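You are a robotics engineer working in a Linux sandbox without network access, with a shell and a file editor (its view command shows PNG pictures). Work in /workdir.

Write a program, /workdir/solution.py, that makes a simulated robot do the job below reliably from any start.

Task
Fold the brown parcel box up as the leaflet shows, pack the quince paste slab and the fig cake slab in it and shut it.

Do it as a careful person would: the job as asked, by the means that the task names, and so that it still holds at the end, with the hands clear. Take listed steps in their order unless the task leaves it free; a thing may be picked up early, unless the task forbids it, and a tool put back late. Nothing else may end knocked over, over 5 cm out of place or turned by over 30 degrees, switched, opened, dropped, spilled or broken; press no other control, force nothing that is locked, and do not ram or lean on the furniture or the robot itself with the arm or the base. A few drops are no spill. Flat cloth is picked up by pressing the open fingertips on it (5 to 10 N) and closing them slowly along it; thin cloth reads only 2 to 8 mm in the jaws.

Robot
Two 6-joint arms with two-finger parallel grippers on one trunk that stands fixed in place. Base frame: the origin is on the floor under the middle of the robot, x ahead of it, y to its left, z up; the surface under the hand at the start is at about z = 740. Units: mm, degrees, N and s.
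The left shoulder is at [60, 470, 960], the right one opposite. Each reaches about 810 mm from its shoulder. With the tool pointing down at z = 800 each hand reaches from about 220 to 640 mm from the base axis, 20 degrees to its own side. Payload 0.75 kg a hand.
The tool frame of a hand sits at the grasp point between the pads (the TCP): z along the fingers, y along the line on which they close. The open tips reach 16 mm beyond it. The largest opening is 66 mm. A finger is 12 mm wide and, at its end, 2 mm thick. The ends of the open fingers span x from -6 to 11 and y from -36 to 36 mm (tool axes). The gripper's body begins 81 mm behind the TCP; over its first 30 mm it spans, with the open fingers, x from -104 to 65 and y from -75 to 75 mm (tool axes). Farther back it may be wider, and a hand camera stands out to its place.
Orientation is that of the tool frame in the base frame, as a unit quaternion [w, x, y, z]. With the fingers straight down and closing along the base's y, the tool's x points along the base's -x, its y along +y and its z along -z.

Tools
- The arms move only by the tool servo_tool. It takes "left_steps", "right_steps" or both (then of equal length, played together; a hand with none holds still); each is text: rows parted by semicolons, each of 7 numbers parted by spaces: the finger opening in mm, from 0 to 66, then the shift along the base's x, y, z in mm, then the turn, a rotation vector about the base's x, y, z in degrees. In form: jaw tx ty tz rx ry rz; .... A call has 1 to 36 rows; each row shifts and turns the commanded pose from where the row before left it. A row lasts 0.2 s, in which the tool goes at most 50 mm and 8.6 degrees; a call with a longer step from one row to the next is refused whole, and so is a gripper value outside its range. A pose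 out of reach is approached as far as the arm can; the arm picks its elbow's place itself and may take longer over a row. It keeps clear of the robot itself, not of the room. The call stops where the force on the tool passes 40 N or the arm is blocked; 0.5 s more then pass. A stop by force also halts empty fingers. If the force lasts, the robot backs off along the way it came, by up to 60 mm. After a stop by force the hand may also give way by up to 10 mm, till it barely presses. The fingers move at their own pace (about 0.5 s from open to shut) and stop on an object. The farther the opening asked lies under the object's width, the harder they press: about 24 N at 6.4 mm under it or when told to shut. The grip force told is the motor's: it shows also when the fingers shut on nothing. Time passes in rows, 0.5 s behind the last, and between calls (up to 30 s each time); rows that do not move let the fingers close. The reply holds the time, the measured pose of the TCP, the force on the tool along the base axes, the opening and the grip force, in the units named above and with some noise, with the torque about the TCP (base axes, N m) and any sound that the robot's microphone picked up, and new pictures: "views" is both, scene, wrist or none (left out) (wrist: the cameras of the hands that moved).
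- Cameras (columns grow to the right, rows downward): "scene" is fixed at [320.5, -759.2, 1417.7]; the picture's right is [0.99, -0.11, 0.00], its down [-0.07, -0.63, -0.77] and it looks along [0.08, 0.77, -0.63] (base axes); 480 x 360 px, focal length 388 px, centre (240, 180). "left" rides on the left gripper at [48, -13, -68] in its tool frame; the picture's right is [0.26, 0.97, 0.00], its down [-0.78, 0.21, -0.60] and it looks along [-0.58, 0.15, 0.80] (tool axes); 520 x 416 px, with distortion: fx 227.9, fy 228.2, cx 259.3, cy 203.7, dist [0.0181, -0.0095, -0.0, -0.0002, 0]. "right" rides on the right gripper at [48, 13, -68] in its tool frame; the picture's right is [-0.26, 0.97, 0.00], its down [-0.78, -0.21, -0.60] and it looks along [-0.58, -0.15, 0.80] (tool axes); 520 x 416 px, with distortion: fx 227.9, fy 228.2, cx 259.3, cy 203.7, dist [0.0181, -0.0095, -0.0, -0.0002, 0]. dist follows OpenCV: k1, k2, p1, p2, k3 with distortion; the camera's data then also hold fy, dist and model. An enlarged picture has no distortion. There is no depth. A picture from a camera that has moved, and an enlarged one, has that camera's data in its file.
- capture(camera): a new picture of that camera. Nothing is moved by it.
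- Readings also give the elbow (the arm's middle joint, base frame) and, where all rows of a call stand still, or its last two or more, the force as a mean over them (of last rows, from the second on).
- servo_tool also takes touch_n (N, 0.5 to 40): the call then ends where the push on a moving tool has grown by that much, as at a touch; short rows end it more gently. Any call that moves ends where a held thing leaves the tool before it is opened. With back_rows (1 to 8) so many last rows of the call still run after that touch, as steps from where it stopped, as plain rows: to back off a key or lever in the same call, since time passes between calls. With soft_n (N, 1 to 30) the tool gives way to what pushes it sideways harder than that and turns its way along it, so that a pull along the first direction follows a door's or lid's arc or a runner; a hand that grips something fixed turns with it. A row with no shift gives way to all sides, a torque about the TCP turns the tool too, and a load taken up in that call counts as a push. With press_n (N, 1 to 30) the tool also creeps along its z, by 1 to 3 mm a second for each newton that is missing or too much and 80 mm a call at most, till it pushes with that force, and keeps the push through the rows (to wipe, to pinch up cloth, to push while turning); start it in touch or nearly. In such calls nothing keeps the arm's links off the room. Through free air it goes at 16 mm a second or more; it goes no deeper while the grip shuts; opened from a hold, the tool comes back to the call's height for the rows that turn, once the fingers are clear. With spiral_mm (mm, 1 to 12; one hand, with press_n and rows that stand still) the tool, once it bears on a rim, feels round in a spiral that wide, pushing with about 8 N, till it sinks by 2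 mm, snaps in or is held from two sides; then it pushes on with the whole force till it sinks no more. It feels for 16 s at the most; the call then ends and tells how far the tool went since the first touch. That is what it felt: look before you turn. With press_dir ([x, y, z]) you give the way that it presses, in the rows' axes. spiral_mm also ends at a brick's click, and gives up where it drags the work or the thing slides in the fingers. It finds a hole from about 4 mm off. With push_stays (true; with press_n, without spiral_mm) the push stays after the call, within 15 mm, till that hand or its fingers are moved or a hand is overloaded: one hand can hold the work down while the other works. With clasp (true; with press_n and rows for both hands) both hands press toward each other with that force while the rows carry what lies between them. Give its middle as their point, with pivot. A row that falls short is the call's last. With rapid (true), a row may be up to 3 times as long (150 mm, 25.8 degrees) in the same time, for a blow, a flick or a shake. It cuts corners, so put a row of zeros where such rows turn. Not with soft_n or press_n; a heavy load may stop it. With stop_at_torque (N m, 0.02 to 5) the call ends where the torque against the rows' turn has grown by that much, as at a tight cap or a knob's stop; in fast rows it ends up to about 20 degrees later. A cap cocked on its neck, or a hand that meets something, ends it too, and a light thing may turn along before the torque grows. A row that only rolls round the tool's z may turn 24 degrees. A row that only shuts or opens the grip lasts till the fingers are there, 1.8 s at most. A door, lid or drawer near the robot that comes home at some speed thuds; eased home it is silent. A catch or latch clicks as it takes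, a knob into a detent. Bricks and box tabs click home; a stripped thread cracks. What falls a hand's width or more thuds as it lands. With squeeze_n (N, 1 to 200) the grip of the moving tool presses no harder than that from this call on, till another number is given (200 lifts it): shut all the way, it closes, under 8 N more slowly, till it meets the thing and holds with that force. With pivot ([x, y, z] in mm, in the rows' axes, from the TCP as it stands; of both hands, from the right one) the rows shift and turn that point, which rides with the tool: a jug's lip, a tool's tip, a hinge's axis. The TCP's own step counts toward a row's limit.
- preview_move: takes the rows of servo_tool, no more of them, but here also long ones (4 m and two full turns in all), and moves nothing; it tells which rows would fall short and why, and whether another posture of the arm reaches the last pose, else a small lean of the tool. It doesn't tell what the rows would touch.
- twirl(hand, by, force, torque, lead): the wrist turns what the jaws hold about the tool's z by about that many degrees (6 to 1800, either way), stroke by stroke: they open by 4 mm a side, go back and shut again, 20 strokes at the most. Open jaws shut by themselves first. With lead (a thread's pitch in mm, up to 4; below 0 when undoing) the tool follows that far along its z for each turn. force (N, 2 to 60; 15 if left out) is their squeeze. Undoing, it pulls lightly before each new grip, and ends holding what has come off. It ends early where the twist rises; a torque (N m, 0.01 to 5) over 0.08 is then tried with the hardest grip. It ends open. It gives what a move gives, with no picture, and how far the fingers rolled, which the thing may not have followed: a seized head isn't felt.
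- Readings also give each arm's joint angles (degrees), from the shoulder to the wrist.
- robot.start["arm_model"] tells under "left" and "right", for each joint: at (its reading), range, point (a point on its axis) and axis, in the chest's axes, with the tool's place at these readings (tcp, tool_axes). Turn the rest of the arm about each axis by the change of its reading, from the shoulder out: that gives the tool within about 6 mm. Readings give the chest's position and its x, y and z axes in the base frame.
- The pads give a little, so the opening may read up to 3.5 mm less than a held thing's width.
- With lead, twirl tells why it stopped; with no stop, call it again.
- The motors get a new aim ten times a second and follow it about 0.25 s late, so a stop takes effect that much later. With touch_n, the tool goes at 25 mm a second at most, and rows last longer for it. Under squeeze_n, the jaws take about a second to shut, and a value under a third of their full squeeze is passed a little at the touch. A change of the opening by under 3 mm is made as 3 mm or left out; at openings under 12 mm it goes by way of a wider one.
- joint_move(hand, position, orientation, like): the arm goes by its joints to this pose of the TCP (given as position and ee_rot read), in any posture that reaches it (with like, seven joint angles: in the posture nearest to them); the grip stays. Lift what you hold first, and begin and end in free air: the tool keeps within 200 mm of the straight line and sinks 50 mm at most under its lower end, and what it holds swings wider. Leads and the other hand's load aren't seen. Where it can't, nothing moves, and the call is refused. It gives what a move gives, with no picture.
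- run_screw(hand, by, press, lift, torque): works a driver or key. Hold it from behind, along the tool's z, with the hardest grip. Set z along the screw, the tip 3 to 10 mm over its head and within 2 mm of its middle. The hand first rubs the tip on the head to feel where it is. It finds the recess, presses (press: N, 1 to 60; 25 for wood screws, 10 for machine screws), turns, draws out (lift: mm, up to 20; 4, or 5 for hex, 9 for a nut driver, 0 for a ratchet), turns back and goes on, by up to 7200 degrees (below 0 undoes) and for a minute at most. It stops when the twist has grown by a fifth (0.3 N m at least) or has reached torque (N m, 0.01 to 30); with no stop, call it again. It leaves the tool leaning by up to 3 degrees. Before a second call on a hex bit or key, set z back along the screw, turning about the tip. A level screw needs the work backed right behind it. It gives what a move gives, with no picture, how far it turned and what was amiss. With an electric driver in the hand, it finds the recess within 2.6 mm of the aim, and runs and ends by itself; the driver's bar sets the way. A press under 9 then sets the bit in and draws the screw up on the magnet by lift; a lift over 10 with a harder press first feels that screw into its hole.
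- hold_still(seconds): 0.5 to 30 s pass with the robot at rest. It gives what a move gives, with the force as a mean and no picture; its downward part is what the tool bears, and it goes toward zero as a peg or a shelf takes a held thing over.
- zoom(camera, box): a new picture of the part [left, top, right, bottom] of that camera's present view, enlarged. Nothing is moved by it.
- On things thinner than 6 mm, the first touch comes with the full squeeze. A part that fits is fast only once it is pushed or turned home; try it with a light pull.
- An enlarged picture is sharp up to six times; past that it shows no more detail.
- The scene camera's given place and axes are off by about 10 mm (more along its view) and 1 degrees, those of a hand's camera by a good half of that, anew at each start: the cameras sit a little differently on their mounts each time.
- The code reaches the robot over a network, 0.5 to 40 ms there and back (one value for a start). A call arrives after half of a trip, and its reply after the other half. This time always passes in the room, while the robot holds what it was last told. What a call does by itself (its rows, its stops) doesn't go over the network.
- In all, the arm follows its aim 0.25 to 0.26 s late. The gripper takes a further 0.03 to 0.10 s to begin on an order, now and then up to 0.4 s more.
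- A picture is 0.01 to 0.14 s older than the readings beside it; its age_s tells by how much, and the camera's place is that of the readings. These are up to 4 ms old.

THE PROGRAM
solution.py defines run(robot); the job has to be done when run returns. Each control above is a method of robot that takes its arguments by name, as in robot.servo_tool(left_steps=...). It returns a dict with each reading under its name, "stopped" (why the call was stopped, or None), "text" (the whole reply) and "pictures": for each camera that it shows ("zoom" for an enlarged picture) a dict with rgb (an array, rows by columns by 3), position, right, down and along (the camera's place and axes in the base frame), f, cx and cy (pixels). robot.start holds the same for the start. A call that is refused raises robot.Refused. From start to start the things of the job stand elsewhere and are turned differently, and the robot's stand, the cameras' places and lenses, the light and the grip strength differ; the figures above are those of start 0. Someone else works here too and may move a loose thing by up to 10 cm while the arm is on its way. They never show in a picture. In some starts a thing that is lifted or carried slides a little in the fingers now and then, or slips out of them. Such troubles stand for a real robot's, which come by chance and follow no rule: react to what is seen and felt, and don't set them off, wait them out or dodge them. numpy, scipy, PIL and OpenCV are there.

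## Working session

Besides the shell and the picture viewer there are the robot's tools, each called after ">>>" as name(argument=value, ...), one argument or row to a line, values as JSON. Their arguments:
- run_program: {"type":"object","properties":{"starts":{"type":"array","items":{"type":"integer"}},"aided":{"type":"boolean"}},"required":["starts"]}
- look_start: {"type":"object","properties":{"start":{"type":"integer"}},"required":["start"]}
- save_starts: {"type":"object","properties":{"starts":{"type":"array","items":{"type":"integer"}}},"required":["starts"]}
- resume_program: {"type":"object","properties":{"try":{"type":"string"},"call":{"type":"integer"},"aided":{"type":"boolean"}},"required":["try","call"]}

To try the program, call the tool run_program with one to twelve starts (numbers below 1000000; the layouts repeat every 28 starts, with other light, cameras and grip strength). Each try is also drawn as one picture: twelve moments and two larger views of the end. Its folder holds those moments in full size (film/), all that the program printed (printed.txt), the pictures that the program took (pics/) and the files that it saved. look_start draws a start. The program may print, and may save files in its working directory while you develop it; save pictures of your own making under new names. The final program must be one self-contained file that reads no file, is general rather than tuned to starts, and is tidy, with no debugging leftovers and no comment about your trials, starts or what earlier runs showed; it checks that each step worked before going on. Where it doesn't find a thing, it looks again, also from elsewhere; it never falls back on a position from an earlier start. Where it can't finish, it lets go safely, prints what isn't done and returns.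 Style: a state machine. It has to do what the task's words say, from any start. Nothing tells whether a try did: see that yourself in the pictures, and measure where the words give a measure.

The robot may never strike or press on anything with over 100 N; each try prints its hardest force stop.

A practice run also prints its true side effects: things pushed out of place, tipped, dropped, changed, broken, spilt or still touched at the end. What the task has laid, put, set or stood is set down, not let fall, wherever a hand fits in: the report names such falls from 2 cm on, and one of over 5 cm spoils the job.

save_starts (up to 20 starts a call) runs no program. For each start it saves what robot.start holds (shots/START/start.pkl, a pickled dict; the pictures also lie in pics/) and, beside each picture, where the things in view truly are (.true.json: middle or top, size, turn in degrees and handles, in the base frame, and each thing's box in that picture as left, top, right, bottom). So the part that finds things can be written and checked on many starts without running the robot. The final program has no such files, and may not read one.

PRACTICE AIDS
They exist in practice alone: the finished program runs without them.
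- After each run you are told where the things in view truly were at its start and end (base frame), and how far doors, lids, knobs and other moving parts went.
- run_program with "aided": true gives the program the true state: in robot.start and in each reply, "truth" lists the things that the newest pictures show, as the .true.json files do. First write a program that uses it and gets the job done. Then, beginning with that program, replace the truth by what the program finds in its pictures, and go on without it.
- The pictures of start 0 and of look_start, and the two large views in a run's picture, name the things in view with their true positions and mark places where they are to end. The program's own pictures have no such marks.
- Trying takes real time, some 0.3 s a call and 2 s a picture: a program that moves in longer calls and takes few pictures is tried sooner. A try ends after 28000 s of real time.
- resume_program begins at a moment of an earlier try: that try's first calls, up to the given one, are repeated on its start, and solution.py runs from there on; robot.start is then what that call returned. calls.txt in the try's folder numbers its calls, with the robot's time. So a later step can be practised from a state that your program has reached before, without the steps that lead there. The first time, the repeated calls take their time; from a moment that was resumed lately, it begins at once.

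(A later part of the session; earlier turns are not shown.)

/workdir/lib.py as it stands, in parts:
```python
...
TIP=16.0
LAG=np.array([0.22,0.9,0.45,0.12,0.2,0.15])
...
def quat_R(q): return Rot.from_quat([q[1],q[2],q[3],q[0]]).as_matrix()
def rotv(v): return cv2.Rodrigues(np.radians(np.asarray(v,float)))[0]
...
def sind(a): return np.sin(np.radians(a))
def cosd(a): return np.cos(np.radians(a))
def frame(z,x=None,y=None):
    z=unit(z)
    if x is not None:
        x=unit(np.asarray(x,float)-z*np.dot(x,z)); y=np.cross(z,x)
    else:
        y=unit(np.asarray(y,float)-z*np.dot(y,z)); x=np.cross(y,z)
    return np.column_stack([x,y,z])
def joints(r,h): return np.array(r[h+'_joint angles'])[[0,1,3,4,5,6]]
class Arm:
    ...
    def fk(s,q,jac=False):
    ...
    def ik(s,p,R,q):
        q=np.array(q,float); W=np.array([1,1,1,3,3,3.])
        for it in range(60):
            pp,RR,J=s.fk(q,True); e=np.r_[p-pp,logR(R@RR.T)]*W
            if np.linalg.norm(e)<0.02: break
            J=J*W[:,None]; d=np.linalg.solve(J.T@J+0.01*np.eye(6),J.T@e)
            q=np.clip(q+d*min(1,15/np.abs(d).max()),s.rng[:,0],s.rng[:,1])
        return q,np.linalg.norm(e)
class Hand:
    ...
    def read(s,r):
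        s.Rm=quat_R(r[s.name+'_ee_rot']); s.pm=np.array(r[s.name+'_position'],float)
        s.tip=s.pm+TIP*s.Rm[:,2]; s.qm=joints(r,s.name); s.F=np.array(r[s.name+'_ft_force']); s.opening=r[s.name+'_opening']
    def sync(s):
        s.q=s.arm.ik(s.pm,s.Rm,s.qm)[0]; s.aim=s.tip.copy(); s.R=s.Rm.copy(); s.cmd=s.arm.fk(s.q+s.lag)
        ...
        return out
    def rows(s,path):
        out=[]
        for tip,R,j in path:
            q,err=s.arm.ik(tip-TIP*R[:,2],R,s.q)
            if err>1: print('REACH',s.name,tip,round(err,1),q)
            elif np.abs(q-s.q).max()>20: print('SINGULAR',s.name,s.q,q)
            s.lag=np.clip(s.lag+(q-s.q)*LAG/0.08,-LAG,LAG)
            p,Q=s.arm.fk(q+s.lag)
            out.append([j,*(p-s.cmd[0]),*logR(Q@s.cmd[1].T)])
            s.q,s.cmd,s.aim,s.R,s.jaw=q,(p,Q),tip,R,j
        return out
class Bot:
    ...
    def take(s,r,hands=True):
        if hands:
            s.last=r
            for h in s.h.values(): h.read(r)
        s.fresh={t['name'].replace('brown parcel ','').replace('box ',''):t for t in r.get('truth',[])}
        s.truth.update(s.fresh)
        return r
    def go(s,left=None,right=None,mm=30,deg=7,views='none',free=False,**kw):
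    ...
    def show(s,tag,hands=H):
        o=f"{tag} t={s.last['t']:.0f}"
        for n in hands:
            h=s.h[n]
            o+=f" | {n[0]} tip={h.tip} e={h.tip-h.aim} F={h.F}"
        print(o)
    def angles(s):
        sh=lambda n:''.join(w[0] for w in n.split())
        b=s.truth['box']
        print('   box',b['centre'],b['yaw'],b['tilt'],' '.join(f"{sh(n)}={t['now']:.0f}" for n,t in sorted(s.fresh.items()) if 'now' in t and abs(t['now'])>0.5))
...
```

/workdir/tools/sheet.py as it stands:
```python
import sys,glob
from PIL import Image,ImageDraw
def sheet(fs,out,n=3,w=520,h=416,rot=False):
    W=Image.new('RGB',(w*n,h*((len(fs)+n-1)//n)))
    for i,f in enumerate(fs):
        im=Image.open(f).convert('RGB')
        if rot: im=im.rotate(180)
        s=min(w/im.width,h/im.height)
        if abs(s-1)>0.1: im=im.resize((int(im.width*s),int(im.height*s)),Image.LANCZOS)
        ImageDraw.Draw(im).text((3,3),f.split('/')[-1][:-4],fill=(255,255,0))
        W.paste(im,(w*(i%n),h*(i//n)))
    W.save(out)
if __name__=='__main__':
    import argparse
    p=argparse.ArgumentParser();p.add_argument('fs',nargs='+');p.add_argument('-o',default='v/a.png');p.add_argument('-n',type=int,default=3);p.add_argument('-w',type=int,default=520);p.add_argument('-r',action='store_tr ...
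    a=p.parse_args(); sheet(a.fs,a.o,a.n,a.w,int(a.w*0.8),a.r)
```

>>> run_program(
  starts=[0],
  aided=true,
)

```text
start 0: the program ran to its end; ended at 54 s after 25 calls; force stops 1, the hardest at 46 N; side effects: sweet box is still touched; picture: runs/008_start0/film.png
truly, at the start (base frame, mm): brown parcel box middle [331.0, 38.0, 741.0], turned -89.0 degrees; quince paste slab middle [463.0, 295.0, 750.0], turned -106.0 degrees; brown parcel box inside top [335.0, 38.0, 743.0], turned -89.0 degrees; fig cake slab middle [377.0, -335.0, 750.0], turned -114.0 degrees; brown parcel box left back ear middle [416.0, 160.0, 741.0], turned to 0.0 degrees (shut 90.0, open 0.0); brown parcel box right wall top middle [334.0, -129.0, 741.0], turned to 0.0 degrees (shut 90.0, open 0.0); brown parcel box right inner wall middle [335.0, -164.0, 741.0], turned to 0.0 degrees (shut 90.0, open 0.0); brown parcel box left wall top middle [327.0, 205.0, 741.0], turned to 0.0 degrees (shut 90.0, open 0.0); brown parcel box left inner wall middle [326.0, 240.0, 741.0], turned to 0.0 degrees (shut 90.0, open 0.0); brown parcel box right outer wall middle [334.0, -93.0, 741.0], turned to -0.0 degrees (shut 90.0, open 0.0); brown parcel box left outer wall middle [328.0, 169.0, 741.0], turned to -0.0 degrees (shut 90.0, open 0.0); brown parcel box right front ear middle [246.0, -84.0, 741.0], turned to -0.0 degrees (shut 90.0, open 0.0); brown parcel box left lid wing middle [505.0, 153.0, 741.0], turned to 0.0 degrees (shut 90.0, open 0.0); brown parcel box right back ear middle [421.0, -80.0, 741.0], turned to 0.0 degrees (shut 90.0, open 0.0); brown parcel box left front ear middle [241.0, 156.0, 741.0], turned to -0.0 degrees (shut 90.0, open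 0.0); brown parcel box back wall middle [420.0, 40.0, 741.0], turned to -0.0 degrees (shut 90.0, open 0.0)
truly, at the end (base frame, mm): brown parcel box middle [332.0, 42.0, 741.0], turned -89.0 degrees; quince paste slab middle [463.0, 295.0, 750.0], turned -106.0 degrees; brown parcel box inside top [336.0, 42.0, 743.0], turned -89.0 degrees; fig cake slab middle [377.0, -335.0, 750.0], turned -114.0 degrees; brown parcel box right inner wall middle [336.0, -160.0, 742.0], turned to 0.2 degrees (shut 90.0, open 0.0); brown parcel box left outer wall middle [330.0, 173.0, 741.0], turned to -0.0 degrees (shut 90.0, open 0.0); brown parcel box right wall top middle [335.0, -125.0, 742.0], turned to 0.1 degrees (shut 90.0, open 0.0); brown parcel box left wall top middle [330.0, 209.0, 741.0], turned to 0.0 degrees (shut 90.0, open 0.0); brown parcel box left front ear middle [243.0, 161.0, 742.0], turned to 0.0 degrees (shut 90.0, open 0.0); brown parcel box left back ear middle [418.0, 164.0, 742.0], turned to 0.0 degrees (shut 90.0, open 0.0); brown parcel box front wall middle [244.0, 41.0, 742.0], turned to 0.0 degrees (shut 90.0, open 0.0); brown parcel box back wall middle [422.0, 44.0, 741.0], turned to -0.0 degrees (shut 90.0, open 0.0); brown parcel box right outer wall middle [334.0, -89.0, 741.0], turned to -0.0 degrees (shut 90.0, open 0.0); brown parcel box left inner wall middle [329.0, 244.0, 741.0], turned to -0.0 degrees (shut 90.0, open 0.0); brown parcel box right front ear middle [247.0, -79.0, 742.0], turned to 0.0 degrees (shut 90.0, open 0.0); brown parcel box right back ear middle [422.0, -76.0, 742.0], turned to 0.0 degrees (shut 90.0, open 0.0)
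truly, parts that move: brown parcel box left back ear turns from 90 (shut) to 0 (open) degrees: 0 at the start, 0 to 0 on the way, 0 at the end; brown parcel box right wall top turns from 90 (shut) to 0 (open) degrees: 0 at the start, 0 to 0.1 on the way, 0.1 at the end; brown parcel box right inner wall turns from 90 (shut) to 0 (open) degrees: 0 at the start, 0 to 0.2 on the way, 0.2 at the end; brown parcel box left wall top turns from 90 (shut) to 0 (open) degrees: 0 at the start, 0 to 0 on the way, 0 at the end; brown parcel box left inner wall turns from 90 (shut) to 0 (open) degrees: 0 at the start, 0 to 0 on the way, -0 at the end; brown parcel box right outer wall turns from 90 (shut) to 0 (open) degrees: -0 at the start, -0 to -0 on the way, -0 at the end; brown parcel box left outer wall turns from 90 (shut) to 0 (open) degrees: -0 at the start, -0 to -0 on the way, -0 at the end; brown parcel box right front ear turns from 90 (shut) to 0 (open) degrees: -0 at the start, -0 to -0 on the way, 0 at the end
OFF left [-5.8  5.2 -0.5]
pre t=4 | l tip=[331.1 108.1 753.5] e=[0. 0. 0.] F=[-4.3  4.3  2.9] | r tip=[ 333.8 -206.2  754.2] e=[0. 0. 0.] F=[-3.9 -2.9  3.5]
[ 46.9  30.6 109.9  29.7  27.5  22.8] [ 26.7  26.1 129.3  77.4  32.4 -45.1]
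down t=4 | l tip=[333.4 105.5 746.5] e=[ 3.6 -2.5  8.5] F=[-4.2  6.6 15.3] | r tip=[ 335.8 -205.8  739.7] e=[0.6 0.1 0.7] F=[-5.3 -4.5  7.7]
NOTE ['stopped in row 4 (right hand): the force on the tool passed its limit at 46 N (the readings are from after the stop); the commanded pose is now the measured one']
in t=6 | r tip=[ 338.  -202.7  741.8] e=[0. 0. 0.] F=[1.7 1.5 0.4]
   box [332.0, 35.0, 741.0] -89.0 0 
 t=6 | l tip=[333.9 104.6 746.8] e=[ 4.1 -3.4  8.8] F=[ 0.8 -0.6  4.4] | r tip=[ 338.  -202.7  741.8] e=[0. 0. 0.] F=[1.7 1.5 0.4]
up t=7 | r tip=[ 336.8 -195.9  742.4] e=[ 1.8 -7.  -3.3] F=[-1.3 -8.3 -1.2]
   box [333.0, 37.0, 741.0] -89.0 0 
up t=9 | r tip=[ 333.8 -185.7  746.7] e=[-1.  -3.7 -7. ] F=[-0.6 -0.6 -5.2]
   box [332.0, 42.0, 742.0] -89.0 0 
up t=11 | r tip=[ 332.8 -145.4  758.6] e=[-1.3 -3.4 -6.4] F=[-3.2 -3.3  1.7]
   box [332.0, 42.0, 742.0] -89.0 0 
up t=12 | r tip=[ 332.7 -114.3  764.7] e=[-0.9 -2.4 -5.3] F=[-4.8 -3.8  3. ]
   box [332.0, 42.0, 742.0] -89.0 0 
rel t=15 | r tip=[ 331.1 -206.2  754.1] e=[-4.1 -4.2 -5.9] F=[ 4.2  3.1 -5.4]
   box [332.0, 42.0, 742.0] -89.0 0 
90 t=20 | r tip=[332.2 -67.  777.5] e=[-0.6 -4.  -7.5] F=[-3.6 -3.7  3.4]
   box [332.0, 42.0, 742.0] -89.0 0 
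rel t=23 | r tip=[ 333.1 -205.6  753.6] e=[-2.1 -3.6 -6.4] F=[ 4.8  3.9 -5.8]
   box [332.0, 42.0, 742.0] -89.0 0 
120 t=29 | r tip=[330.8 -37.6 777.2] e=[-1.4 -5.6 -7.8] F=[-4.  -3.9  2.7]
   box [332.0, 42.0, 742.0] -89.0 0 
rel t=33 | r tip=[ 332.1 -206.5  754.2] e=[-3.1 -4.6 -5.8] F=[ 3.8  2.4 -4.8]
   box [332.0, 42.0, 742.0] -89.0 0 
later t=33 | r tip=[ 332.1 -206.5  754.2] e=[-3.1 -4.6 -5.8] F=[ 3.8  2.4 -4.8]
   box [332.0, 42.0, 741.0] -89.0 0
```

```bash
cd /workdir; python3 tools/sheet.py -w 480 -n 3 $(ls runs/008_start0/pics/0*_zoom.png | head -3)
```

```text
(no output)
```

View /workdir/v/a.png

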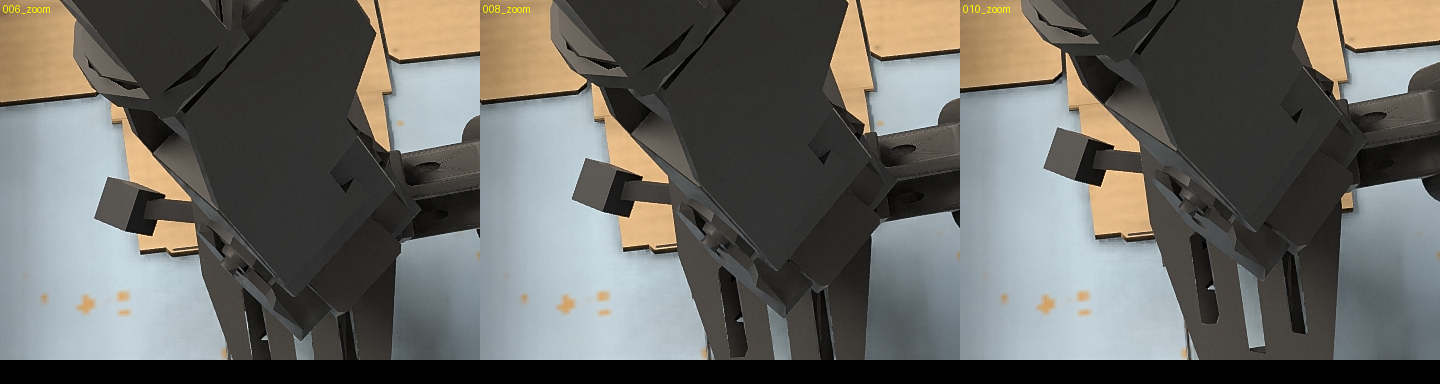

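```bash
cd /workdir; cat >> lib.py <<'E'
    def jgo(s,h,dq,n=4,**kw):
        H_=s.h[h]; p,R=H_.arm.fk(H_.q+np.array(dq,float))
        return s.go(**{h:[(p+TIP*R[:,2],R)]},mm=max(0.5,np.linalg.norm(p+TIP*R[:,2]-H_.aim)/n),**kw)
E
cat > exp.py <<'E'
def run(robot):
    b=Bot(robot); b.scene=robot.start['pictures']['scene']
    t=b.truth['box']; C=np.array([*t['centre'][:2],740.]); B=rotv([0,0,t['yaw']+90])
    W=lambda u,v,z: C+B@[u,v,z]
    RL=B@frame([0,-sind(20),-cosd(20)],x=[-1,0,0]); RR=B@frame([0,sind(20),-cosd(20)],x=[-1,0,0])
    F=lambda u,v,z: W(u,v,z)+33*RR[:,1]
    def look(tag):
        b.show(tag,['right']); b.take(robot.capture(camera='right'),False); b.angles()
    b.go(left=[(W(0,70,120),RL,0),(W(0,70,25),)],right=[(F(0,-250,120),RR,66),(F(0,-250,25),)],free=True)
    b.go(left=[(W(0,70,15),RL)],right=[(F(10,-244,15),RR)],free=True); b.show('pre'); print(b.L.qm,b.Rt.qm)
    b.go(left=[(W(0,70,-2),RL)],right=[(F(10,-244,-1),RR)],mm=8); b.show('down');look('down')
    b.Rt.lag[1:]=0; b.Rt.sync()
    for i in range(5):
        b.jgo('right',[0.8,0,0,0,0,0],2); look('in')
    p=b.Rt.aim.copy()
    for dv,dz in ((0,4),(1,8),(3,14),(10,22)):
        b.go(right=[(p+B@[0,dv,dz],RR)],mm=3); look('up')
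E
cat lib.py exp.py > solution.py
```

```text
(no output)
```

>>> run_program(
  starts=[0],
  aided=true,
)

```text
start 0: the program ran to its end; ended at 14 s after 22 calls; force stops 0; side effects: sweet box is still touched; sweet box right inner is still touched; picture: runs/009_start0/film.png
truly, at the start (base frame, mm): brown parcel box middle [331.0, 38.0, 741.0], turned -89.0 degrees; quince paste slab middle [463.0, 295.0, 750.0], turned -106.0 degrees; brown parcel box inside top [335.0, 38.0, 743.0], turned -89.0 degrees; fig cake slab middle [377.0, -335.0, 750.0], turned -114.0 degrees; brown parcel box left back ear middle [416.0, 160.0, 741.0], turned to 0.0 degrees (shut 90.0, open 0.0); brown parcel box right wall top middle [334.0, -129.0, 741.0], turned to 0.0 degrees (shut 90.0, open 0.0); brown parcel box right inner wall middle [335.0, -164.0, 741.0], turned to 0.0 degrees (shut 90.0, open 0.0); brown parcel box left wall top middle [327.0, 205.0, 741.0], turned to 0.0 degrees (shut 90.0, open 0.0); brown parcel box left inner wall middle [326.0, 240.0, 741.0], turned to 0.0 degrees (shut 90.0, open 0.0); brown parcel box right outer wall middle [334.0, -93.0, 741.0], turned to -0.0 degrees (shut 90.0, open 0.0); brown parcel box left outer wall middle [328.0, 169.0, 741.0], turned to -0.0 degrees (shut 90.0, open 0.0); brown parcel box right front ear middle [246.0, -84.0, 741.0], turned to -0.0 degrees (shut 90.0, open 0.0); brown parcel box left lid wing middle [505.0, 153.0, 741.0], turned to 0.0 degrees (shut 90.0, open 0.0); brown parcel box right back ear middle [421.0, -80.0, 741.0], turned to 0.0 degrees (shut 90.0, open 0.0); brown parcel box left front ear middle [241.0, 156.0, 741.0], turned to -0.0 degrees (shut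 90.0, open 0.0); brown parcel box back wall middle [420.0, 40.0, 741.0], turned to -0.0 degrees (shut 90.0, open 0.0)
truly, at the end (base frame, mm): brown parcel box middle [328.0, 37.0, 741.0], turned -91.0 degrees; quince paste slab middle [463.0, 295.0, 750.0], turned -106.0 degrees; fig cake slab middle [377.0, -335.0, 750.0], turned -114.0 degrees; brown parcel box right inner wall middle [323.0, -165.0, 745.0], turned to -0.0 degrees (shut 90.0, open 0.0); brown parcel box right wall top middle [324.0, -130.0, 744.0], turned to 0.0 degrees (shut 90.0, open 0.0); brown parcel box left outer wall middle [331.0, 167.0, 742.0], turned to 0.0 degrees (shut 90.0, open 0.0); brown parcel box right outer wall middle [325.0, -94.0, 743.0], turned to 2.0 degrees (shut 90.0, open 0.0); brown parcel box left wall top middle [332.0, 203.0, 742.0], turned to -0.0 degrees (shut 90.0, open 0.0); brown parcel box left back ear middle [418.0, 154.0, 742.0], turned to 0.0 degrees (shut 90.0, open 0.0); brown parcel box front wall middle [239.0, 39.0, 742.0], turned to 0.0 degrees (shut 90.0, open 0.0); brown parcel box back wall middle [417.0, 34.0, 742.0], turned to 0.0 degrees (shut 90.0, open 0.0); brown parcel box right back ear middle [413.0, -85.0, 742.0], turned to 0.0 degrees (shut 90.0, open 0.0); brown parcel box right front ear middle [238.0, -81.0, 742.0], turned to 0.0 degrees (shut 90.0, open 0.0); brown parcel box left inner wall middle [333.0, 239.0, 742.0], turned to -0.0 degrees (shut 90.0, open 0.0); brown parcel box left lid wing middle [507.0, 143.0, 742.0], turned to 0.0 degrees (shut 90.0, open 0.0); brown parcel box lid middle [504.0, 32.0, 742.0], turned to -0.0 degrees (shut 90.0, open 0.0)
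truly, parts that move: brown parcel box left back ear turns from 90 (shut) to 0 (open) degrees: 0 at the start, 0 to 0 on the way, 0 at the end; brown parcel box right wall top turns from 90 (shut) to 0 (open) degrees: 0 at the start, 0 to 0 on the way, 0 at the end; brown parcel box right inner wall turns from 90 (shut) to 0 (open) degrees: 0 at the start, 0 to 0 on the way, -0 at the end; brown parcel box left wall top turns from 90 (shut) to 0 (open) degrees: 0 at the start, 0 to 0 on the way, -0 at the end; brown parcel box left inner wall turns from 90 (shut) to 0 (open) degrees: 0 at the start, 0 to 0 on the way, -0 at the end; brown parcel box right outer wall turns from 90 (shut) to 0 (open) degrees: -0 at the start, -0 to 2 on the way, 2 at the end; brown parcel box left outer wall turns from 90 (shut) to 0 (open) degrees: -0 at the start, -0 to -0 on the way, 0 at the end; brown parcel box right front ear turns from 90 (shut) to 0 (open) degrees: -0 at the start, -0 to -0 on the way, 0 at the end
OFF left [-5.8  5.2 -0.5]
OFF right [-4.  -3.7  1.3]
pre t=4 | l tip=[331.1 108.2 753.5] e=[0. 0. 0.] F=[-4.3  4.3  2.9] | r tip=[ 345.3 -174.7  765.3] e=[0. 0. 0.] F=[-4.3 -3.6  2.5]
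[ 46.9  30.6 109.9  29.6  27.5  22.9] [ 37.7  25.  117.8  34.2  29.4   7.8]
down t=4 | l tip=[333.7 105.3 746.6] e=[ 3.9 -2.7  8.6] F=[-4.8  8.3 15.7] | r tip=[ 346.2 -172.2  752. ] e=[1.5 2.6 1.7] F=[-1.4 -2.5  5.8]
down t=4 | r tip=[ 346.2 -172.2  752. ] e=[1.5 2.6 1.7] F=[-1.4 -2.5  5.8]
   box [331.0, 37.0, 741.0] -89.0 0 
in t=5 | r tip=[ 346.1 -172.1  751.9] e=[ 4.1 -3.9 -0.1] F=[ 0.1 -8.2 13.2]
   box [331.0, 36.0, 741.0] -89.0 0 
in t=6 | r tip=[ 345.5 -172.1  751.8] e=[ 7.8 -7.8 -0.1] F=[  2.7 -11.4  16.9]
   box [332.0, 36.0, 741.0] -89.0 0 
in t=7 | r tip=[ 345.2 -172.   751.8] e=[ 11.8 -11.6  -0.2] F=[  4.1 -17.1  15.7]
   box [332.0, 36.0, 741.0] -89.0 0 
in t=8 | r tip=[ 338.5 -165.3  751.7] e=[ 9.4 -8.6 -0.3] F=[  4.1 -11.4   9.5]
   box [331.0, 36.0, 741.0] -89.0 0 
in t=9 | r tip=[ 338.3 -165.1  751.6] e=[ 13.7 -12.2  -0.4] F=[  6.9 -15.2  13.9]
   box [331.0, 36.0, 741.0] -89.0 0 
up t=10 | r tip=[ 336.5 -164.8  751.7] e=[ 11.8 -11.8  -4.3] F=[13.8 -9.3  2.2]
   box [330.0, 36.0, 741.0] -89.0 0 
up t=11 | r tip=[ 329.6 -164.7  751.3] e=[  5.  -12.7  -8.6] F=[  0.7 -16.   -0.4]
   box [329.0, 36.0, 741.0] -91.0 0 
up t=12 | r tip=[ 327.1 -164.4  751. ] e=[  2.5 -14.5 -15. ] F=[  2.6 -12.9  -6.1]
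   box [328.0, 37.0, 741.0] -91.0 0 
up t=14 | r tip=[ 326.9 -164.3  755. ] e=[  2.4 -21.3 -19. ] F=[  2.1 -18.5  -5.1]
   box [328.0, 37.0, 741.0] -91.0 0 row=2
```

```bash
cd /workdir; cat > tools/fric.py <<'E'
exec(open('lib.py').read())
np.set_printoptions(precision=2)
m,log=pickle.load(open('runs/006_start0/log.pkl','rb'))
for h in H:
    A=Arm(m[h],np.array([0,0,960.])); print(h)
    D=[];T=[];S=[];qp=None
    for c,r in (log[3:] if h=='left' else log[3:21]):
        q=joints(r,h)
        qm,_=A.ik(np.array(r[h+'_position']),quat_R(r[h+'_ee_rot']),q)
        qc,_=A.ik(*c[h],q); J=A.fk(qm,True)[2]
        J[:3]*=180/np.pi/1000
        T.append(-J.T@np.r_[r[h+'_ft_force'],r[h+'_torque']]); D.append(qc-qm); S.append(qm-(qp if qp is not None else qm)); qp=qm
    D=np.array(D);T=np.array(T);S=np.array(S)
    for j in range(6):
        a=np.polyfit(D[:,j],T[:,j],1); print(j,'Nm/deg %.3f off %.2f deg res %.3f'%(a[0],-a[1]/a[0],np.std(T[:,j]-np.polyval(a,D[:,j]))),'up %.2f %.2f down %.2f %.2f'%(T[S[:,j]>.7,j].mean(),T[S[:,j]>.7,j].std(),T[S[:,j]<-.7,j].mean(),T[S[:,j]<-.7,j].std()))
E
python3 tools/fric.py; python3 tools/sheet.py -n 3 runs/009_start0/pics/0{04,14,22}_right.png
```

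```text
left
0 Nm/deg 0.808 off 0.13 deg res 0.324 up 0.33 0.30 down -0.17 0.33
1 Nm/deg 0.488 off 0.45 deg res 0.637 up -0.04 0.57 down -0.60 0.41
2 Nm/deg 2.973 off -0.44 deg res 0.697 up 1.44 0.34 down -1.79 0.47
3 Nm/deg 0.031 off -1.55 deg res 0.155 up -0.04 0.17 down 0.08 0.12
4 Nm/deg -0.944 off 0.15 deg res 0.671 up -0.25 0.77 down 0.20 0.72
5 Nm/deg -0.020 off 1.07 deg res 0.031 up -0.02 0.03 down 0.03 0.02
right
0 Nm/deg 1.483 off 0.10 deg res 0.498 up 0.36 0.34 down -0.37 0.59
1 Nm/deg 0.482 off 0.73 deg res 0.476 up 0.10 0.58 down -0.87 0.40
2 Nm/deg 2.877 off -0.68 deg res 0.767 up 1.47 0.26 down -1.61 0.66
3 Nm/deg 0.002 off -0.53 deg res 0.157 up -0.00 0.18 down 0.03 0.11
4 Nm/deg -1.039 off -0.18 deg res 0.606 up -0.74 0.58 down 0.49 0.44
5 Nm/deg -0.034 off 0.46 deg res 0.033 up -0.01 0.04 down 0.02 0.03Traceback (most recent call last):
  File "/workdir/tools/sheet.py", line 16, in <module>
    a=p.parse_args(); sheet(a.fs,a.o,a.n,a.w,int(a.w*0.8),a.r)
                      ~~~~~^^^^^^^^^^^^^^^^^^^^^^^^^^^^^^^^^^^
  File "/workdir/tools/sheet.py", line 6, in sheet
    im=Image.open(f).convert('RGB')
       ~~~~~~~~~~^^^
    fp = builtins.open(filename, "rb")
FileNotFoundError: [Errno 2] No such file or directory: 'runs/009_start0/pics/014_right.png'
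```

View /workdir/v/a.png

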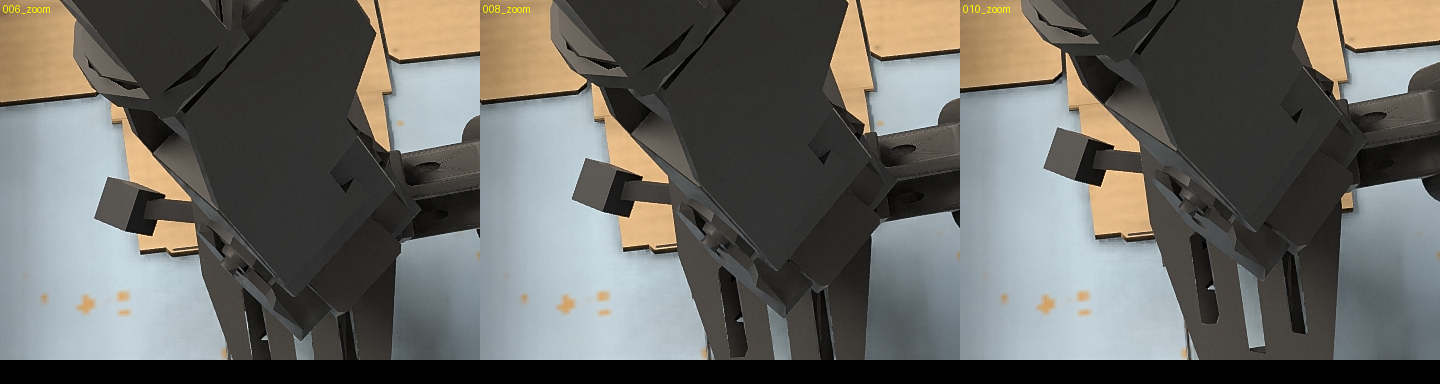

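```bash
cd /workdir; python3 tools/sheet.py -n 3 $(ls runs/009_start0/pics/*_right.png | sed -n '2p;7p;11p')
```

```text
(no output)
```

View /workdir/v/a.png

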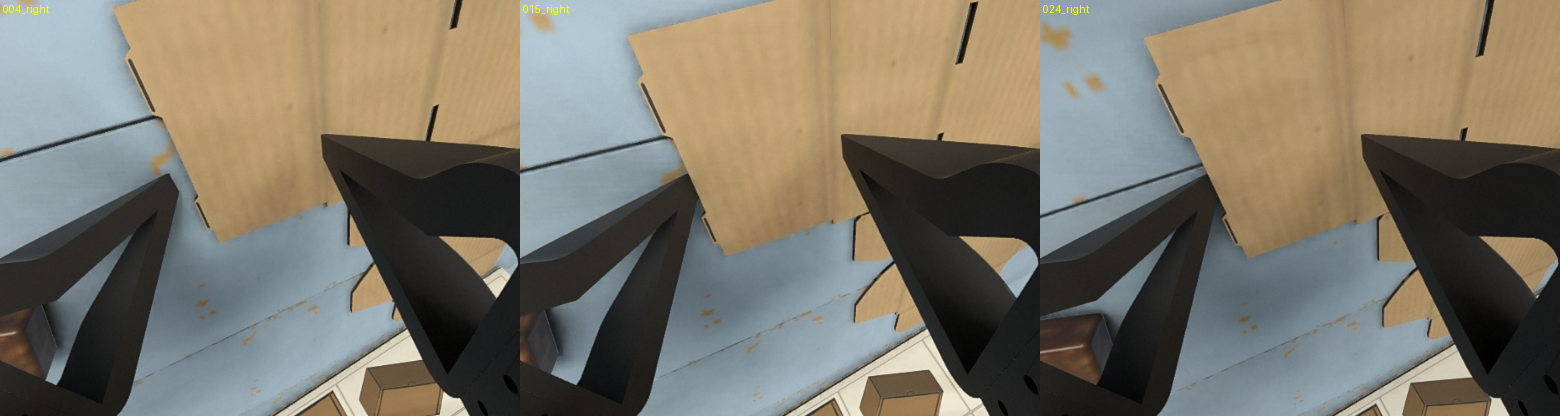

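```bash
cd /workdir; cat > exp.py <<'E'
def run(robot):
    b=Bot(robot); b.scene=robot.start['pictures']['scene']
    t=b.truth['box']; C=np.array([*t['centre'][:2],740.]); B=rotv([0,0,t['yaw']+90])
    W=lambda u,v,z: C+B@[u,v,z]
    RL=B@frame([0,-sind(20),-cosd(20)],x=[-1,0,0]); RR=B@frame([0,sind(20),-cosd(20)],x=[-1,0,0])
    F=lambda u,v,z,o=66: W(u,v,z)+o/2*RR[:,1]
    def look(tag):
        b.show(tag,['right']); b.take(robot.capture(camera='right'),False); b.angles()
    b.go(left=[(W(0,70,120),RL,0),(W(0,70,25),)],right=[(F(0,-250,120),RR,66),(F(0,-250,25),)],free=True)
    b.go(left=[(W(0,70,15),RL)],right=[(F(0,-241,12),RR)],free=True)
    b.go(left=[(W(0,70,-2),RL)],right=[(F(0,-241,-0.5),RR)],mm=8); look('down')
    p=b.Rt.aim.copy()
    b.go(right=[(p,RR,50)]);look('jaw')
    for dv,dz in ((0,4),(1,10),(3,20),(10,32)):
        b.go(right=[(p+B@[0,dv,dz],RR)],mm=3); look('up')
    b.go(right=[(F(0,-215,30,50),RR)],mm=4); look('in')
    b.go(right=[(F(0,-190,30,50),RR)],mm=4); look('in')
    b.go(right=[(F(0,-240,15,50),RR)],mm=10); look('rel')
E
cat lib.py exp.py > solution.py
```

```text
(no output)
```

>>> run_program(
  starts=[0],
  aided=true,
)

```text
start 0: the program ran to its end; ended at 16 s after 20 calls; force stops 0; side effects: sweet box is still touched; picture: runs/010_start0/film.png
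truly, at the start (base frame, mm): brown parcel box middle [331.0, 38.0, 741.0], turned -89.0 degrees; quince paste slab middle [463.0, 295.0, 750.0], turned -106.0 degrees; brown parcel box inside top [335.0, 38.0, 743.0], turned -89.0 degrees; fig cake slab middle [377.0, -335.0, 750.0], turned -114.0 degrees; brown parcel box left back ear middle [416.0, 160.0, 741.0], turned to 0.0 degrees (shut 90.0, open 0.0); brown parcel box right wall top middle [334.0, -129.0, 741.0], turned to 0.0 degrees (shut 90.0, open 0.0); brown parcel box right inner wall middle [335.0, -164.0, 741.0], turned to 0.0 degrees (shut 90.0, open 0.0); brown parcel box left wall top middle [327.0, 205.0, 741.0], turned to 0.0 degrees (shut 90.0, open 0.0); brown parcel box left inner wall middle [326.0, 240.0, 741.0], turned to 0.0 degrees (shut 90.0, open 0.0); brown parcel box right outer wall middle [334.0, -93.0, 741.0], turned to -0.0 degrees (shut 90.0, open 0.0); brown parcel box left outer wall middle [328.0, 169.0, 741.0], turned to -0.0 degrees (shut 90.0, open 0.0); brown parcel box right front ear middle [246.0, -84.0, 741.0], turned to -0.0 degrees (shut 90.0, open 0.0); brown parcel box left lid wing middle [505.0, 153.0, 741.0], turned to 0.0 degrees (shut 90.0, open 0.0); brown parcel box right back ear middle [421.0, -80.0, 741.0], turned to 0.0 degrees (shut 90.0, open 0.0); brown parcel box left front ear middle [241.0, 156.0, 741.0], turned to -0.0 degrees (shut 90.0, open 0.0); brown parcel box back wall middle [420.0, 40.0, 741.0], turned to -0.0 degrees (shut 90.0, open 0.0)
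truly, at the end (base frame, mm): brown parcel box middle [332.0, 36.0, 741.0], turned -89.0 degrees; quince paste slab middle [463.0, 295.0, 750.0], turned -106.0 degrees; fig cake slab middle [377.0, -335.0, 750.0], turned -114.0 degrees; brown parcel box right inner wall middle [337.0, -167.0, 742.0], turned to -0.0 degrees (shut 90.0, open 0.0); brown parcel box left outer wall middle [329.0, 166.0, 742.0], turned to 0.0 degrees (shut 90.0, open 0.0); brown parcel box right wall top middle [336.0, -131.0, 742.0], turned to 0.0 degrees (shut 90.0, open 0.0); brown parcel box right outer wall middle [335.0, -95.0, 742.0], turned to 0.0 degrees (shut 90.0, open 0.0); brown parcel box left wall top middle [328.0, 202.0, 742.0], turned to -0.0 degrees (shut 90.0, open 0.0); brown parcel box left back ear middle [417.0, 158.0, 742.0], turned to 0.0 degrees (shut 90.0, open 0.0); brown parcel box front wall middle [243.0, 33.0, 742.0], turned to 0.0 degrees (shut 90.0, open 0.0); brown parcel box back wall middle [421.0, 38.0, 742.0], turned to 0.0 degrees (shut 90.0, open 0.0); brown parcel box left inner wall middle [327.0, 238.0, 742.0], turned to -0.0 degrees (shut 90.0, open 0.0); brown parcel box right front ear middle [247.0, -87.0, 742.0], turned to 0.0 degrees (shut 90.0, open 0.0); brown parcel box right back ear middle [423.0, -82.0, 742.0], turned to 0.0 degrees (shut 90.0, open 0.0); brown parcel box left lid wing middle [506.0, 151.0, 742.0], turned to 0.0 degrees (shut 90.0, open 0.0); brown parcel box lid middle [509.0, 40.0, 742.0], turned to -0.0 degrees (shut 90.0, open 0.0)
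truly, parts that move: brown parcel box left back ear turns from 90 (shut) to 0 (open) degrees: 0 at the start, 0 to 0 on the way, 0 at the end; brown parcel box right wall top turns from 90 (shut) to 0 (open) degrees: 0 at the start, 0 to 0 on the way, 0 at the end; brown parcel box right inner wall turns from 90 (shut) to 0 (open) degrees: 0 at the start, 0 to 0 on the way, -0 at the end; brown parcel box left wall top turns from 90 (shut) to 0 (open) degrees: 0 at the start, 0 to 0 on the way, -0 at the end; brown parcel box left inner wall turns from 90 (shut) to 0 (open) degrees: 0 at the start, 0 to 0 on the way, -0 at the end; brown parcel box right outer wall turns from 90 (shut) to 0 (open) degrees: -0 at the start, -0 to -0 on the way, 0 at the end; brown parcel box left outer wall turns from 90 (shut) to 0 (open) degrees: -0 at the start, -0 to -0 on the way, 0 at the end; brown parcel box right front ear turns from 90 (shut) to 0 (open) degrees: -0 at the start, -0 to -0 on the way, 0 at the end
OFF left [-5.5  5.2 -1.2]
OFF right [-4.1 -3.5  1.2]
down t=5 | r tip=[ 336.2 -171.   751.9] e=[1.6 0.9 1.1] F=[-5.3 -3.8  8.5]
   box [332.0, 36.0, 741.0] -89.0 0 
jaw t=6 | r tip=[ 337.  -173.3  749.5] e=[ 2.3 -1.4 -1.3] F=[-3.4 -5.1  3.8]
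   box [332.0, 36.0, 741.0] -89.0 0 
up t=7 | r tip=[ 336.4 -173.1  752.1] e=[ 1.7 -1.2 -2.7] F=[ 1.7  1.5 -4.6]
   box [332.0, 36.0, 741.0] -89.0 0 
up t=8 | r tip=[ 335.  -170.9  757.5] e=[ 0.4  0.1 -3.2] F=[ 1.6 -0.1 -5.2]
   box [332.0, 36.0, 741.0] -89.0 0 
up t=9 | r tip=[ 334.4 -169.3  767.6] e=[-0.3 -0.3 -3.1] F=[-0.3 -0.3 -4.2]
   box [332.0, 36.0, 741.0] -89.0 0 
up t=11 | r tip=[ 334.3 -161.2  779.3] e=[-0.2  0.8 -3.4] F=[ 0.1 -0.4 -4.5]
   box [332.0, 36.0, 741.0] -89.0 0 
in t=12 | r tip=[ 336.4 -152.6  777.2] e=[ 2.   0.9 -1.4] F=[-3.5 -3.8  2.4]
   box [332.0, 36.0, 741.0] -89.0 0 
in t=14 | r tip=[ 334.1 -127.2  777.1] e=[ 0.2  1.3 -1.5] F=[-4.3 -4.5  1.9]
   box [332.0, 36.0, 741.0] -89.0 0 
rel t=16 | r tip=[ 332.6 -178.5  759.3] e=[-2.2 -0.1 -4.2] F=[ 4.9  4.5 -4. ]
   box [332.0, 36.0, 741.0] -89.0 0
```

```bash
cd /workdir; python3 - <<'E'
s=open('lib.py').read()
s=s.replace("""    def rows(s,path):""","""    def ease(s,d,frac):
        s.q=s.arm.ik(s.pm,s.Rm,s.qm)[0]; s.aim=s.tip.copy(); s.R=s.Rm.copy()
        dq=np.linalg.solve(s.arm.fk(s.q,True)[2],np.r_[d,0,0,0])
        s.lag=frac*LAG*np.clip(dq/0.05,-1,1)
    def rows(s,path):""")
open('lib.py','w').write(s)
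E
cat > exp.py <<'E'
def run(robot):
    b=Bot(robot); b.scene=robot.start['pictures']['scene']
    t=b.truth['box']; C=np.array([*t['centre'][:2],740.]); B=rotv([0,0,t['yaw']+90])
    W=lambda u,v,z: C+B@[u,v,z]
    RL=B@frame([0,-sind(20),-cosd(20)],x=[-1,0,0]); RR=B@frame([0,sind(20),-cosd(20)],x=[-1,0,0])
    F=lambda u,v,z,o=66: W(u,v,z)+o/2*RR[:,1]
    def look(tag):
        b.show(tag,['right']); b.take(robot.capture(camera='right'),False); b.angles()
    b.go(left=[(W(0,70,120),RL,0),(W(0,70,25),)],right=[(F(0,-250,120),RR,66),(F(0,-250,25),)],free=True)
    b.go(left=[(W(0,70,15),RL)],right=[(F(5,-241,12),RR)],free=True)
    b.go(left=[(W(0,70,-2),RL)],right=[(F(5,-241,-0.5),RR)],mm=8); look('down')
    b.Rt.ease([0,0,1],0.5); b.go(right=[(None,)]); b.show('ease',['right'])
    for i in range(5):
        b.jgo('right',[0.6,0,0,0,0,0],2); b.show('in',['right'])
    p=b.Rt.tip+B@[0,5,0]; R=b.Rt.R
    for dv,dz in ((0,4),(1,10),(3,20),(10,40),(25,60)):
        b.go(right=[(p+B@[0,dv,dz],R)],mm=3); look('up')
    b.go(right=[(F(0,-230,30),RR)],mm=4); look('out')
    b.go(right=[(F(0,-240,15),RR)],mm=10); look('rel')
E
cat lib.py exp.py > solution.py
```

```text
(no output)
```

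>>> run_program(
  starts=[0],
  aided=true,
)

```text
start 0: the program ran to its end; ended at 22 s after 24 calls; force stops 0; side effects: sweet box is still touched; picture: runs/011_start0/film.png
truly, at the start (base frame, mm): brown parcel box middle [331.0, 38.0, 741.0], turned -89.0 degrees; quince paste slab middle [463.0, 295.0, 750.0], turned -106.0 degrees; brown parcel box inside top [335.0, 38.0, 743.0], turned -89.0 degrees; fig cake slab middle [377.0, -335.0, 750.0], turned -114.0 degrees; brown parcel box left back ear middle [416.0, 160.0, 741.0], turned to 0.0 degrees (shut 90.0, open 0.0); brown parcel box right wall top middle [334.0, -129.0, 741.0], turned to 0.0 degrees (shut 90.0, open 0.0); brown parcel box right inner wall middle [335.0, -164.0, 741.0], turned to 0.0 degrees (shut 90.0, open 0.0); brown parcel box left wall top middle [327.0, 205.0, 741.0], turned to 0.0 degrees (shut 90.0, open 0.0); brown parcel box left inner wall middle [326.0, 240.0, 741.0], turned to 0.0 degrees (shut 90.0, open 0.0); brown parcel box right outer wall middle [334.0, -93.0, 741.0], turned to -0.0 degrees (shut 90.0, open 0.0); brown parcel box left outer wall middle [328.0, 169.0, 741.0], turned to -0.0 degrees (shut 90.0, open 0.0); brown parcel box right front ear middle [246.0, -84.0, 741.0], turned to -0.0 degrees (shut 90.0, open 0.0); brown parcel box left lid wing middle [505.0, 153.0, 741.0], turned to 0.0 degrees (shut 90.0, open 0.0); brown parcel box right back ear middle [421.0, -80.0, 741.0], turned to 0.0 degrees (shut 90.0, open 0.0); brown parcel box left front ear middle [241.0, 156.0, 741.0], turned to -0.0 degrees (shut 90.0, open 0.0); brown parcel box back wall middle [420.0, 40.0, 741.0], turned to -0.0 degrees (shut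 90.0, open 0.0)
truly, at the end (base frame, mm): brown parcel box middle [332.0, 36.0, 741.0], turned -89.0 degrees; quince paste slab middle [463.0, 295.0, 750.0], turned -106.0 degrees; brown parcel box inside top [336.0, 37.0, 743.0], turned -89.0 degrees; fig cake slab middle [377.0, -335.0, 750.0], turned -114.0 degrees; brown parcel box right inner wall middle [337.0, -164.0, 752.0], turned to 4.4 degrees (shut 90.0, open 0.0); brown parcel box left outer wall middle [328.0, 167.0, 741.0], turned to 0.0 degrees (shut 90.0, open 0.0); brown parcel box right wall top middle [336.0, -130.0, 743.0], turned to 11.4 degrees (shut 90.0, open 0.0); brown parcel box right outer wall middle [335.0, -94.0, 742.0], turned to 0.3 degrees (shut 90.0, open 0.0); brown parcel box left wall top middle [327.0, 203.0, 742.0], turned to -0.0 degrees (shut 90.0, open 0.0); brown parcel box left back ear middle [416.0, 159.0, 742.0], turned to 0.0 degrees (shut 90.0, open 0.0); brown parcel box front wall middle [243.0, 34.0, 742.0], turned to 0.0 degrees (shut 90.0, open 0.0); brown parcel box back wall middle [421.0, 39.0, 741.0], turned to 0.0 degrees (shut 90.0, open 0.0); brown parcel box left inner wall middle [326.0, 239.0, 742.0], turned to -0.0 degrees (shut 90.0, open 0.0); brown parcel box right front ear middle [247.0, -86.0, 742.0], turned to 0.0 degrees (shut 90.0, open 0.0); brown parcel box right back ear middle [422.0, -81.0, 742.0], turned to 0.0 degrees (shut 90.0, open 0.0); brown parcel box left lid wing middle [505.0, 152.0, 742.0], turned to 0.0 degrees (shut 90.0, open 0.0)
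truly, parts that move: brown parcel box left back ear turns from 90 (shut) to 0 (open) degrees: 0 at the start, 0 to 0 on the way, 0 at the end; brown parcel box right wall top turns from 90 (shut) to 0 (open) degrees: 0 at the start, 0 to 32.1 on the way, 11.4 at the end; brown parcel box right inner wall turns from 90 (shut) to 0 (open) degrees: 0 at the start, 0 to 18.2 on the way, 4.4 at the end; brown parcel box left wall top turns from 90 (shut) to 0 (open) degrees: 0 at the start, 0 to 0 on the way, -0 at the end; brown parcel box left inner wall turns from 90 (shut) to 0 (open) degrees: 0 at the start, 0 to 0 on the way, -0 at the end; brown parcel box right outer wall turns from 90 (shut) to 0 (open) degrees: -0 at the start, -0 to 2.3 on the way, 0.3 at the end; brown parcel box left outer wall turns from 90 (shut) to 0 (open) degrees: -0 at the start, -0 to -0 on the way, 0 at the end; brown parcel box right front ear turns from 90 (shut) to 0 (open) degrees: -0 at the start, -0 to -0 on the way, 0 at the end
OFF left [-5.8  5.2 -0.5]
OFF right [-4.  -3.7  1.3]
down t=4 | r tip=[ 339.2 -173.   751.8] e=[-0.5 -1.2  1. ] F=[-0.6 -0.2  7.7]
   box [331.0, 37.0, 741.0] -89.0 0 
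ease t=5 | r tip=[ 339.3 -173.4  751.7] e=[ 0.1 -0.4 -0.1] F=[ 0.5  3.2 -1.7]
in t=6 | r tip=[ 338.9 -173.   751.7] e=[ 2.8 -2.9 -0. ] F=[ 3.6 -0.9  0. ]
in t=7 | r tip=[ 333.5 -168.9  751.7] e=[ 0.6 -1.6 -0. ] F=[ 2.1  0.  -1. ]
in t=8 | r tip=[ 330.6 -165.7  751.8] e=[ 0.9 -1.2  0.1] F=[ 2.5 -0.3 -2.3]
in t=9 | r tip=[ 330.1 -165.3  751.9] e=[ 3.6 -3.6  0.1] F=[ 3.8 -4.2  3.4]
in t=10 | r tip=[ 329.6 -165.2  751.7] e=[ 6.3 -6.4 -0. ] F=[ 4.5 -6.8  0.5]
up t=11 | r tip=[ 330.3 -165.2  754. ] e=[ 0.8 -4.9 -1.7] F=[-3.5 -7.2 -2.7]
   box [332.0, 37.0, 741.0] -89.0 0 row=1
up t=12 | r tip=[ 330.4 -165.1  756.3] e=[ 1.  -5.9 -5.5] F=[ 1.  -5.2 -6.3]
   box [332.0, 37.0, 741.0] -89.0 0 row=2 rwt=1
up t=14 | r tip=[ 330.6 -163.7  766.6] e=[ 1.1 -6.5 -5.2] F=[ 0.4 -5.4 -5. ]
   box [332.0, 37.0, 741.0] -89.0 0 riw=5 row=2 rwt=5
up t=16 | r tip=[ 330.6 -155.9  786.3] e=[ 1.3 -5.7 -5.5] F=[-1.  -6.9 -3.7]
   box [332.0, 37.0, 741.0] -89.0 0 riw=15 row=1 rwt=15
up t=18 | r tip=[ 330.  -139.7  808. ] e=[ 0.9 -4.5 -3.8] F=[-0.3 -2.9 -4.1]
   box [332.0, 37.0, 741.0] -89.0 0 riw=18 row=2 rwt=32
out t=21 | r tip=[ 335.  -162.7  780.3] e=[ 0.5 -1.7 -0.9] F=[1.2 1.4 2.2]
   box [332.0, 36.0, 741.0] -89.0 0 riw=4 rwt=11
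rel t=22 | r tip=[ 335.7 -173.2  766.4] e=[ 1.1 -2.3  0.1] F=[1.3 1.3 2.4]
   box [332.0, 36.0, 741.0] -89.0 0 riw=4 rwt=11
```

```bash
cd /workdir; cat > tools/t.py <<'E'
exec(open('lib.py').read())
from PIL import Image
def proj(cam,P):
    d=np.asarray(P)-cam['position']; z=d@cam['along']; x=d@cam['right']/z; y=d@cam['down']/z
    return np.stack([cam['cx']+cam['f']*x,cam['cy']+cam['f']*y],-1)
ims=[]
for s in (13,4,20,8):
    cam=pickle.load(open(f'shots/{s}/start.pkl','rb'))['pictures']['scene']
    im=cv2.resize(cam['rgb'],None,fx=1.6,fy=1.6,interpolation=cv2.INTER_CUBIC)
    im=(255*(im/255.)**0.7).astype(np.uint8)
    P=np.array([[170,-580,833],[170,580,833],[-200,580,833],[-200,-580,833.]])
    cv2.polylines(im,[(proj(cam,P)*1.6).astype(np.int32)],True,(255,255,0),1)
    ims.append(im)
Image.fromarray(np.vstack([np.hstack(ims[:2]),np.hstack(ims[2:])])).save('v/a.png')
E
python3 tools/t.py
```

```text
(no output)
```

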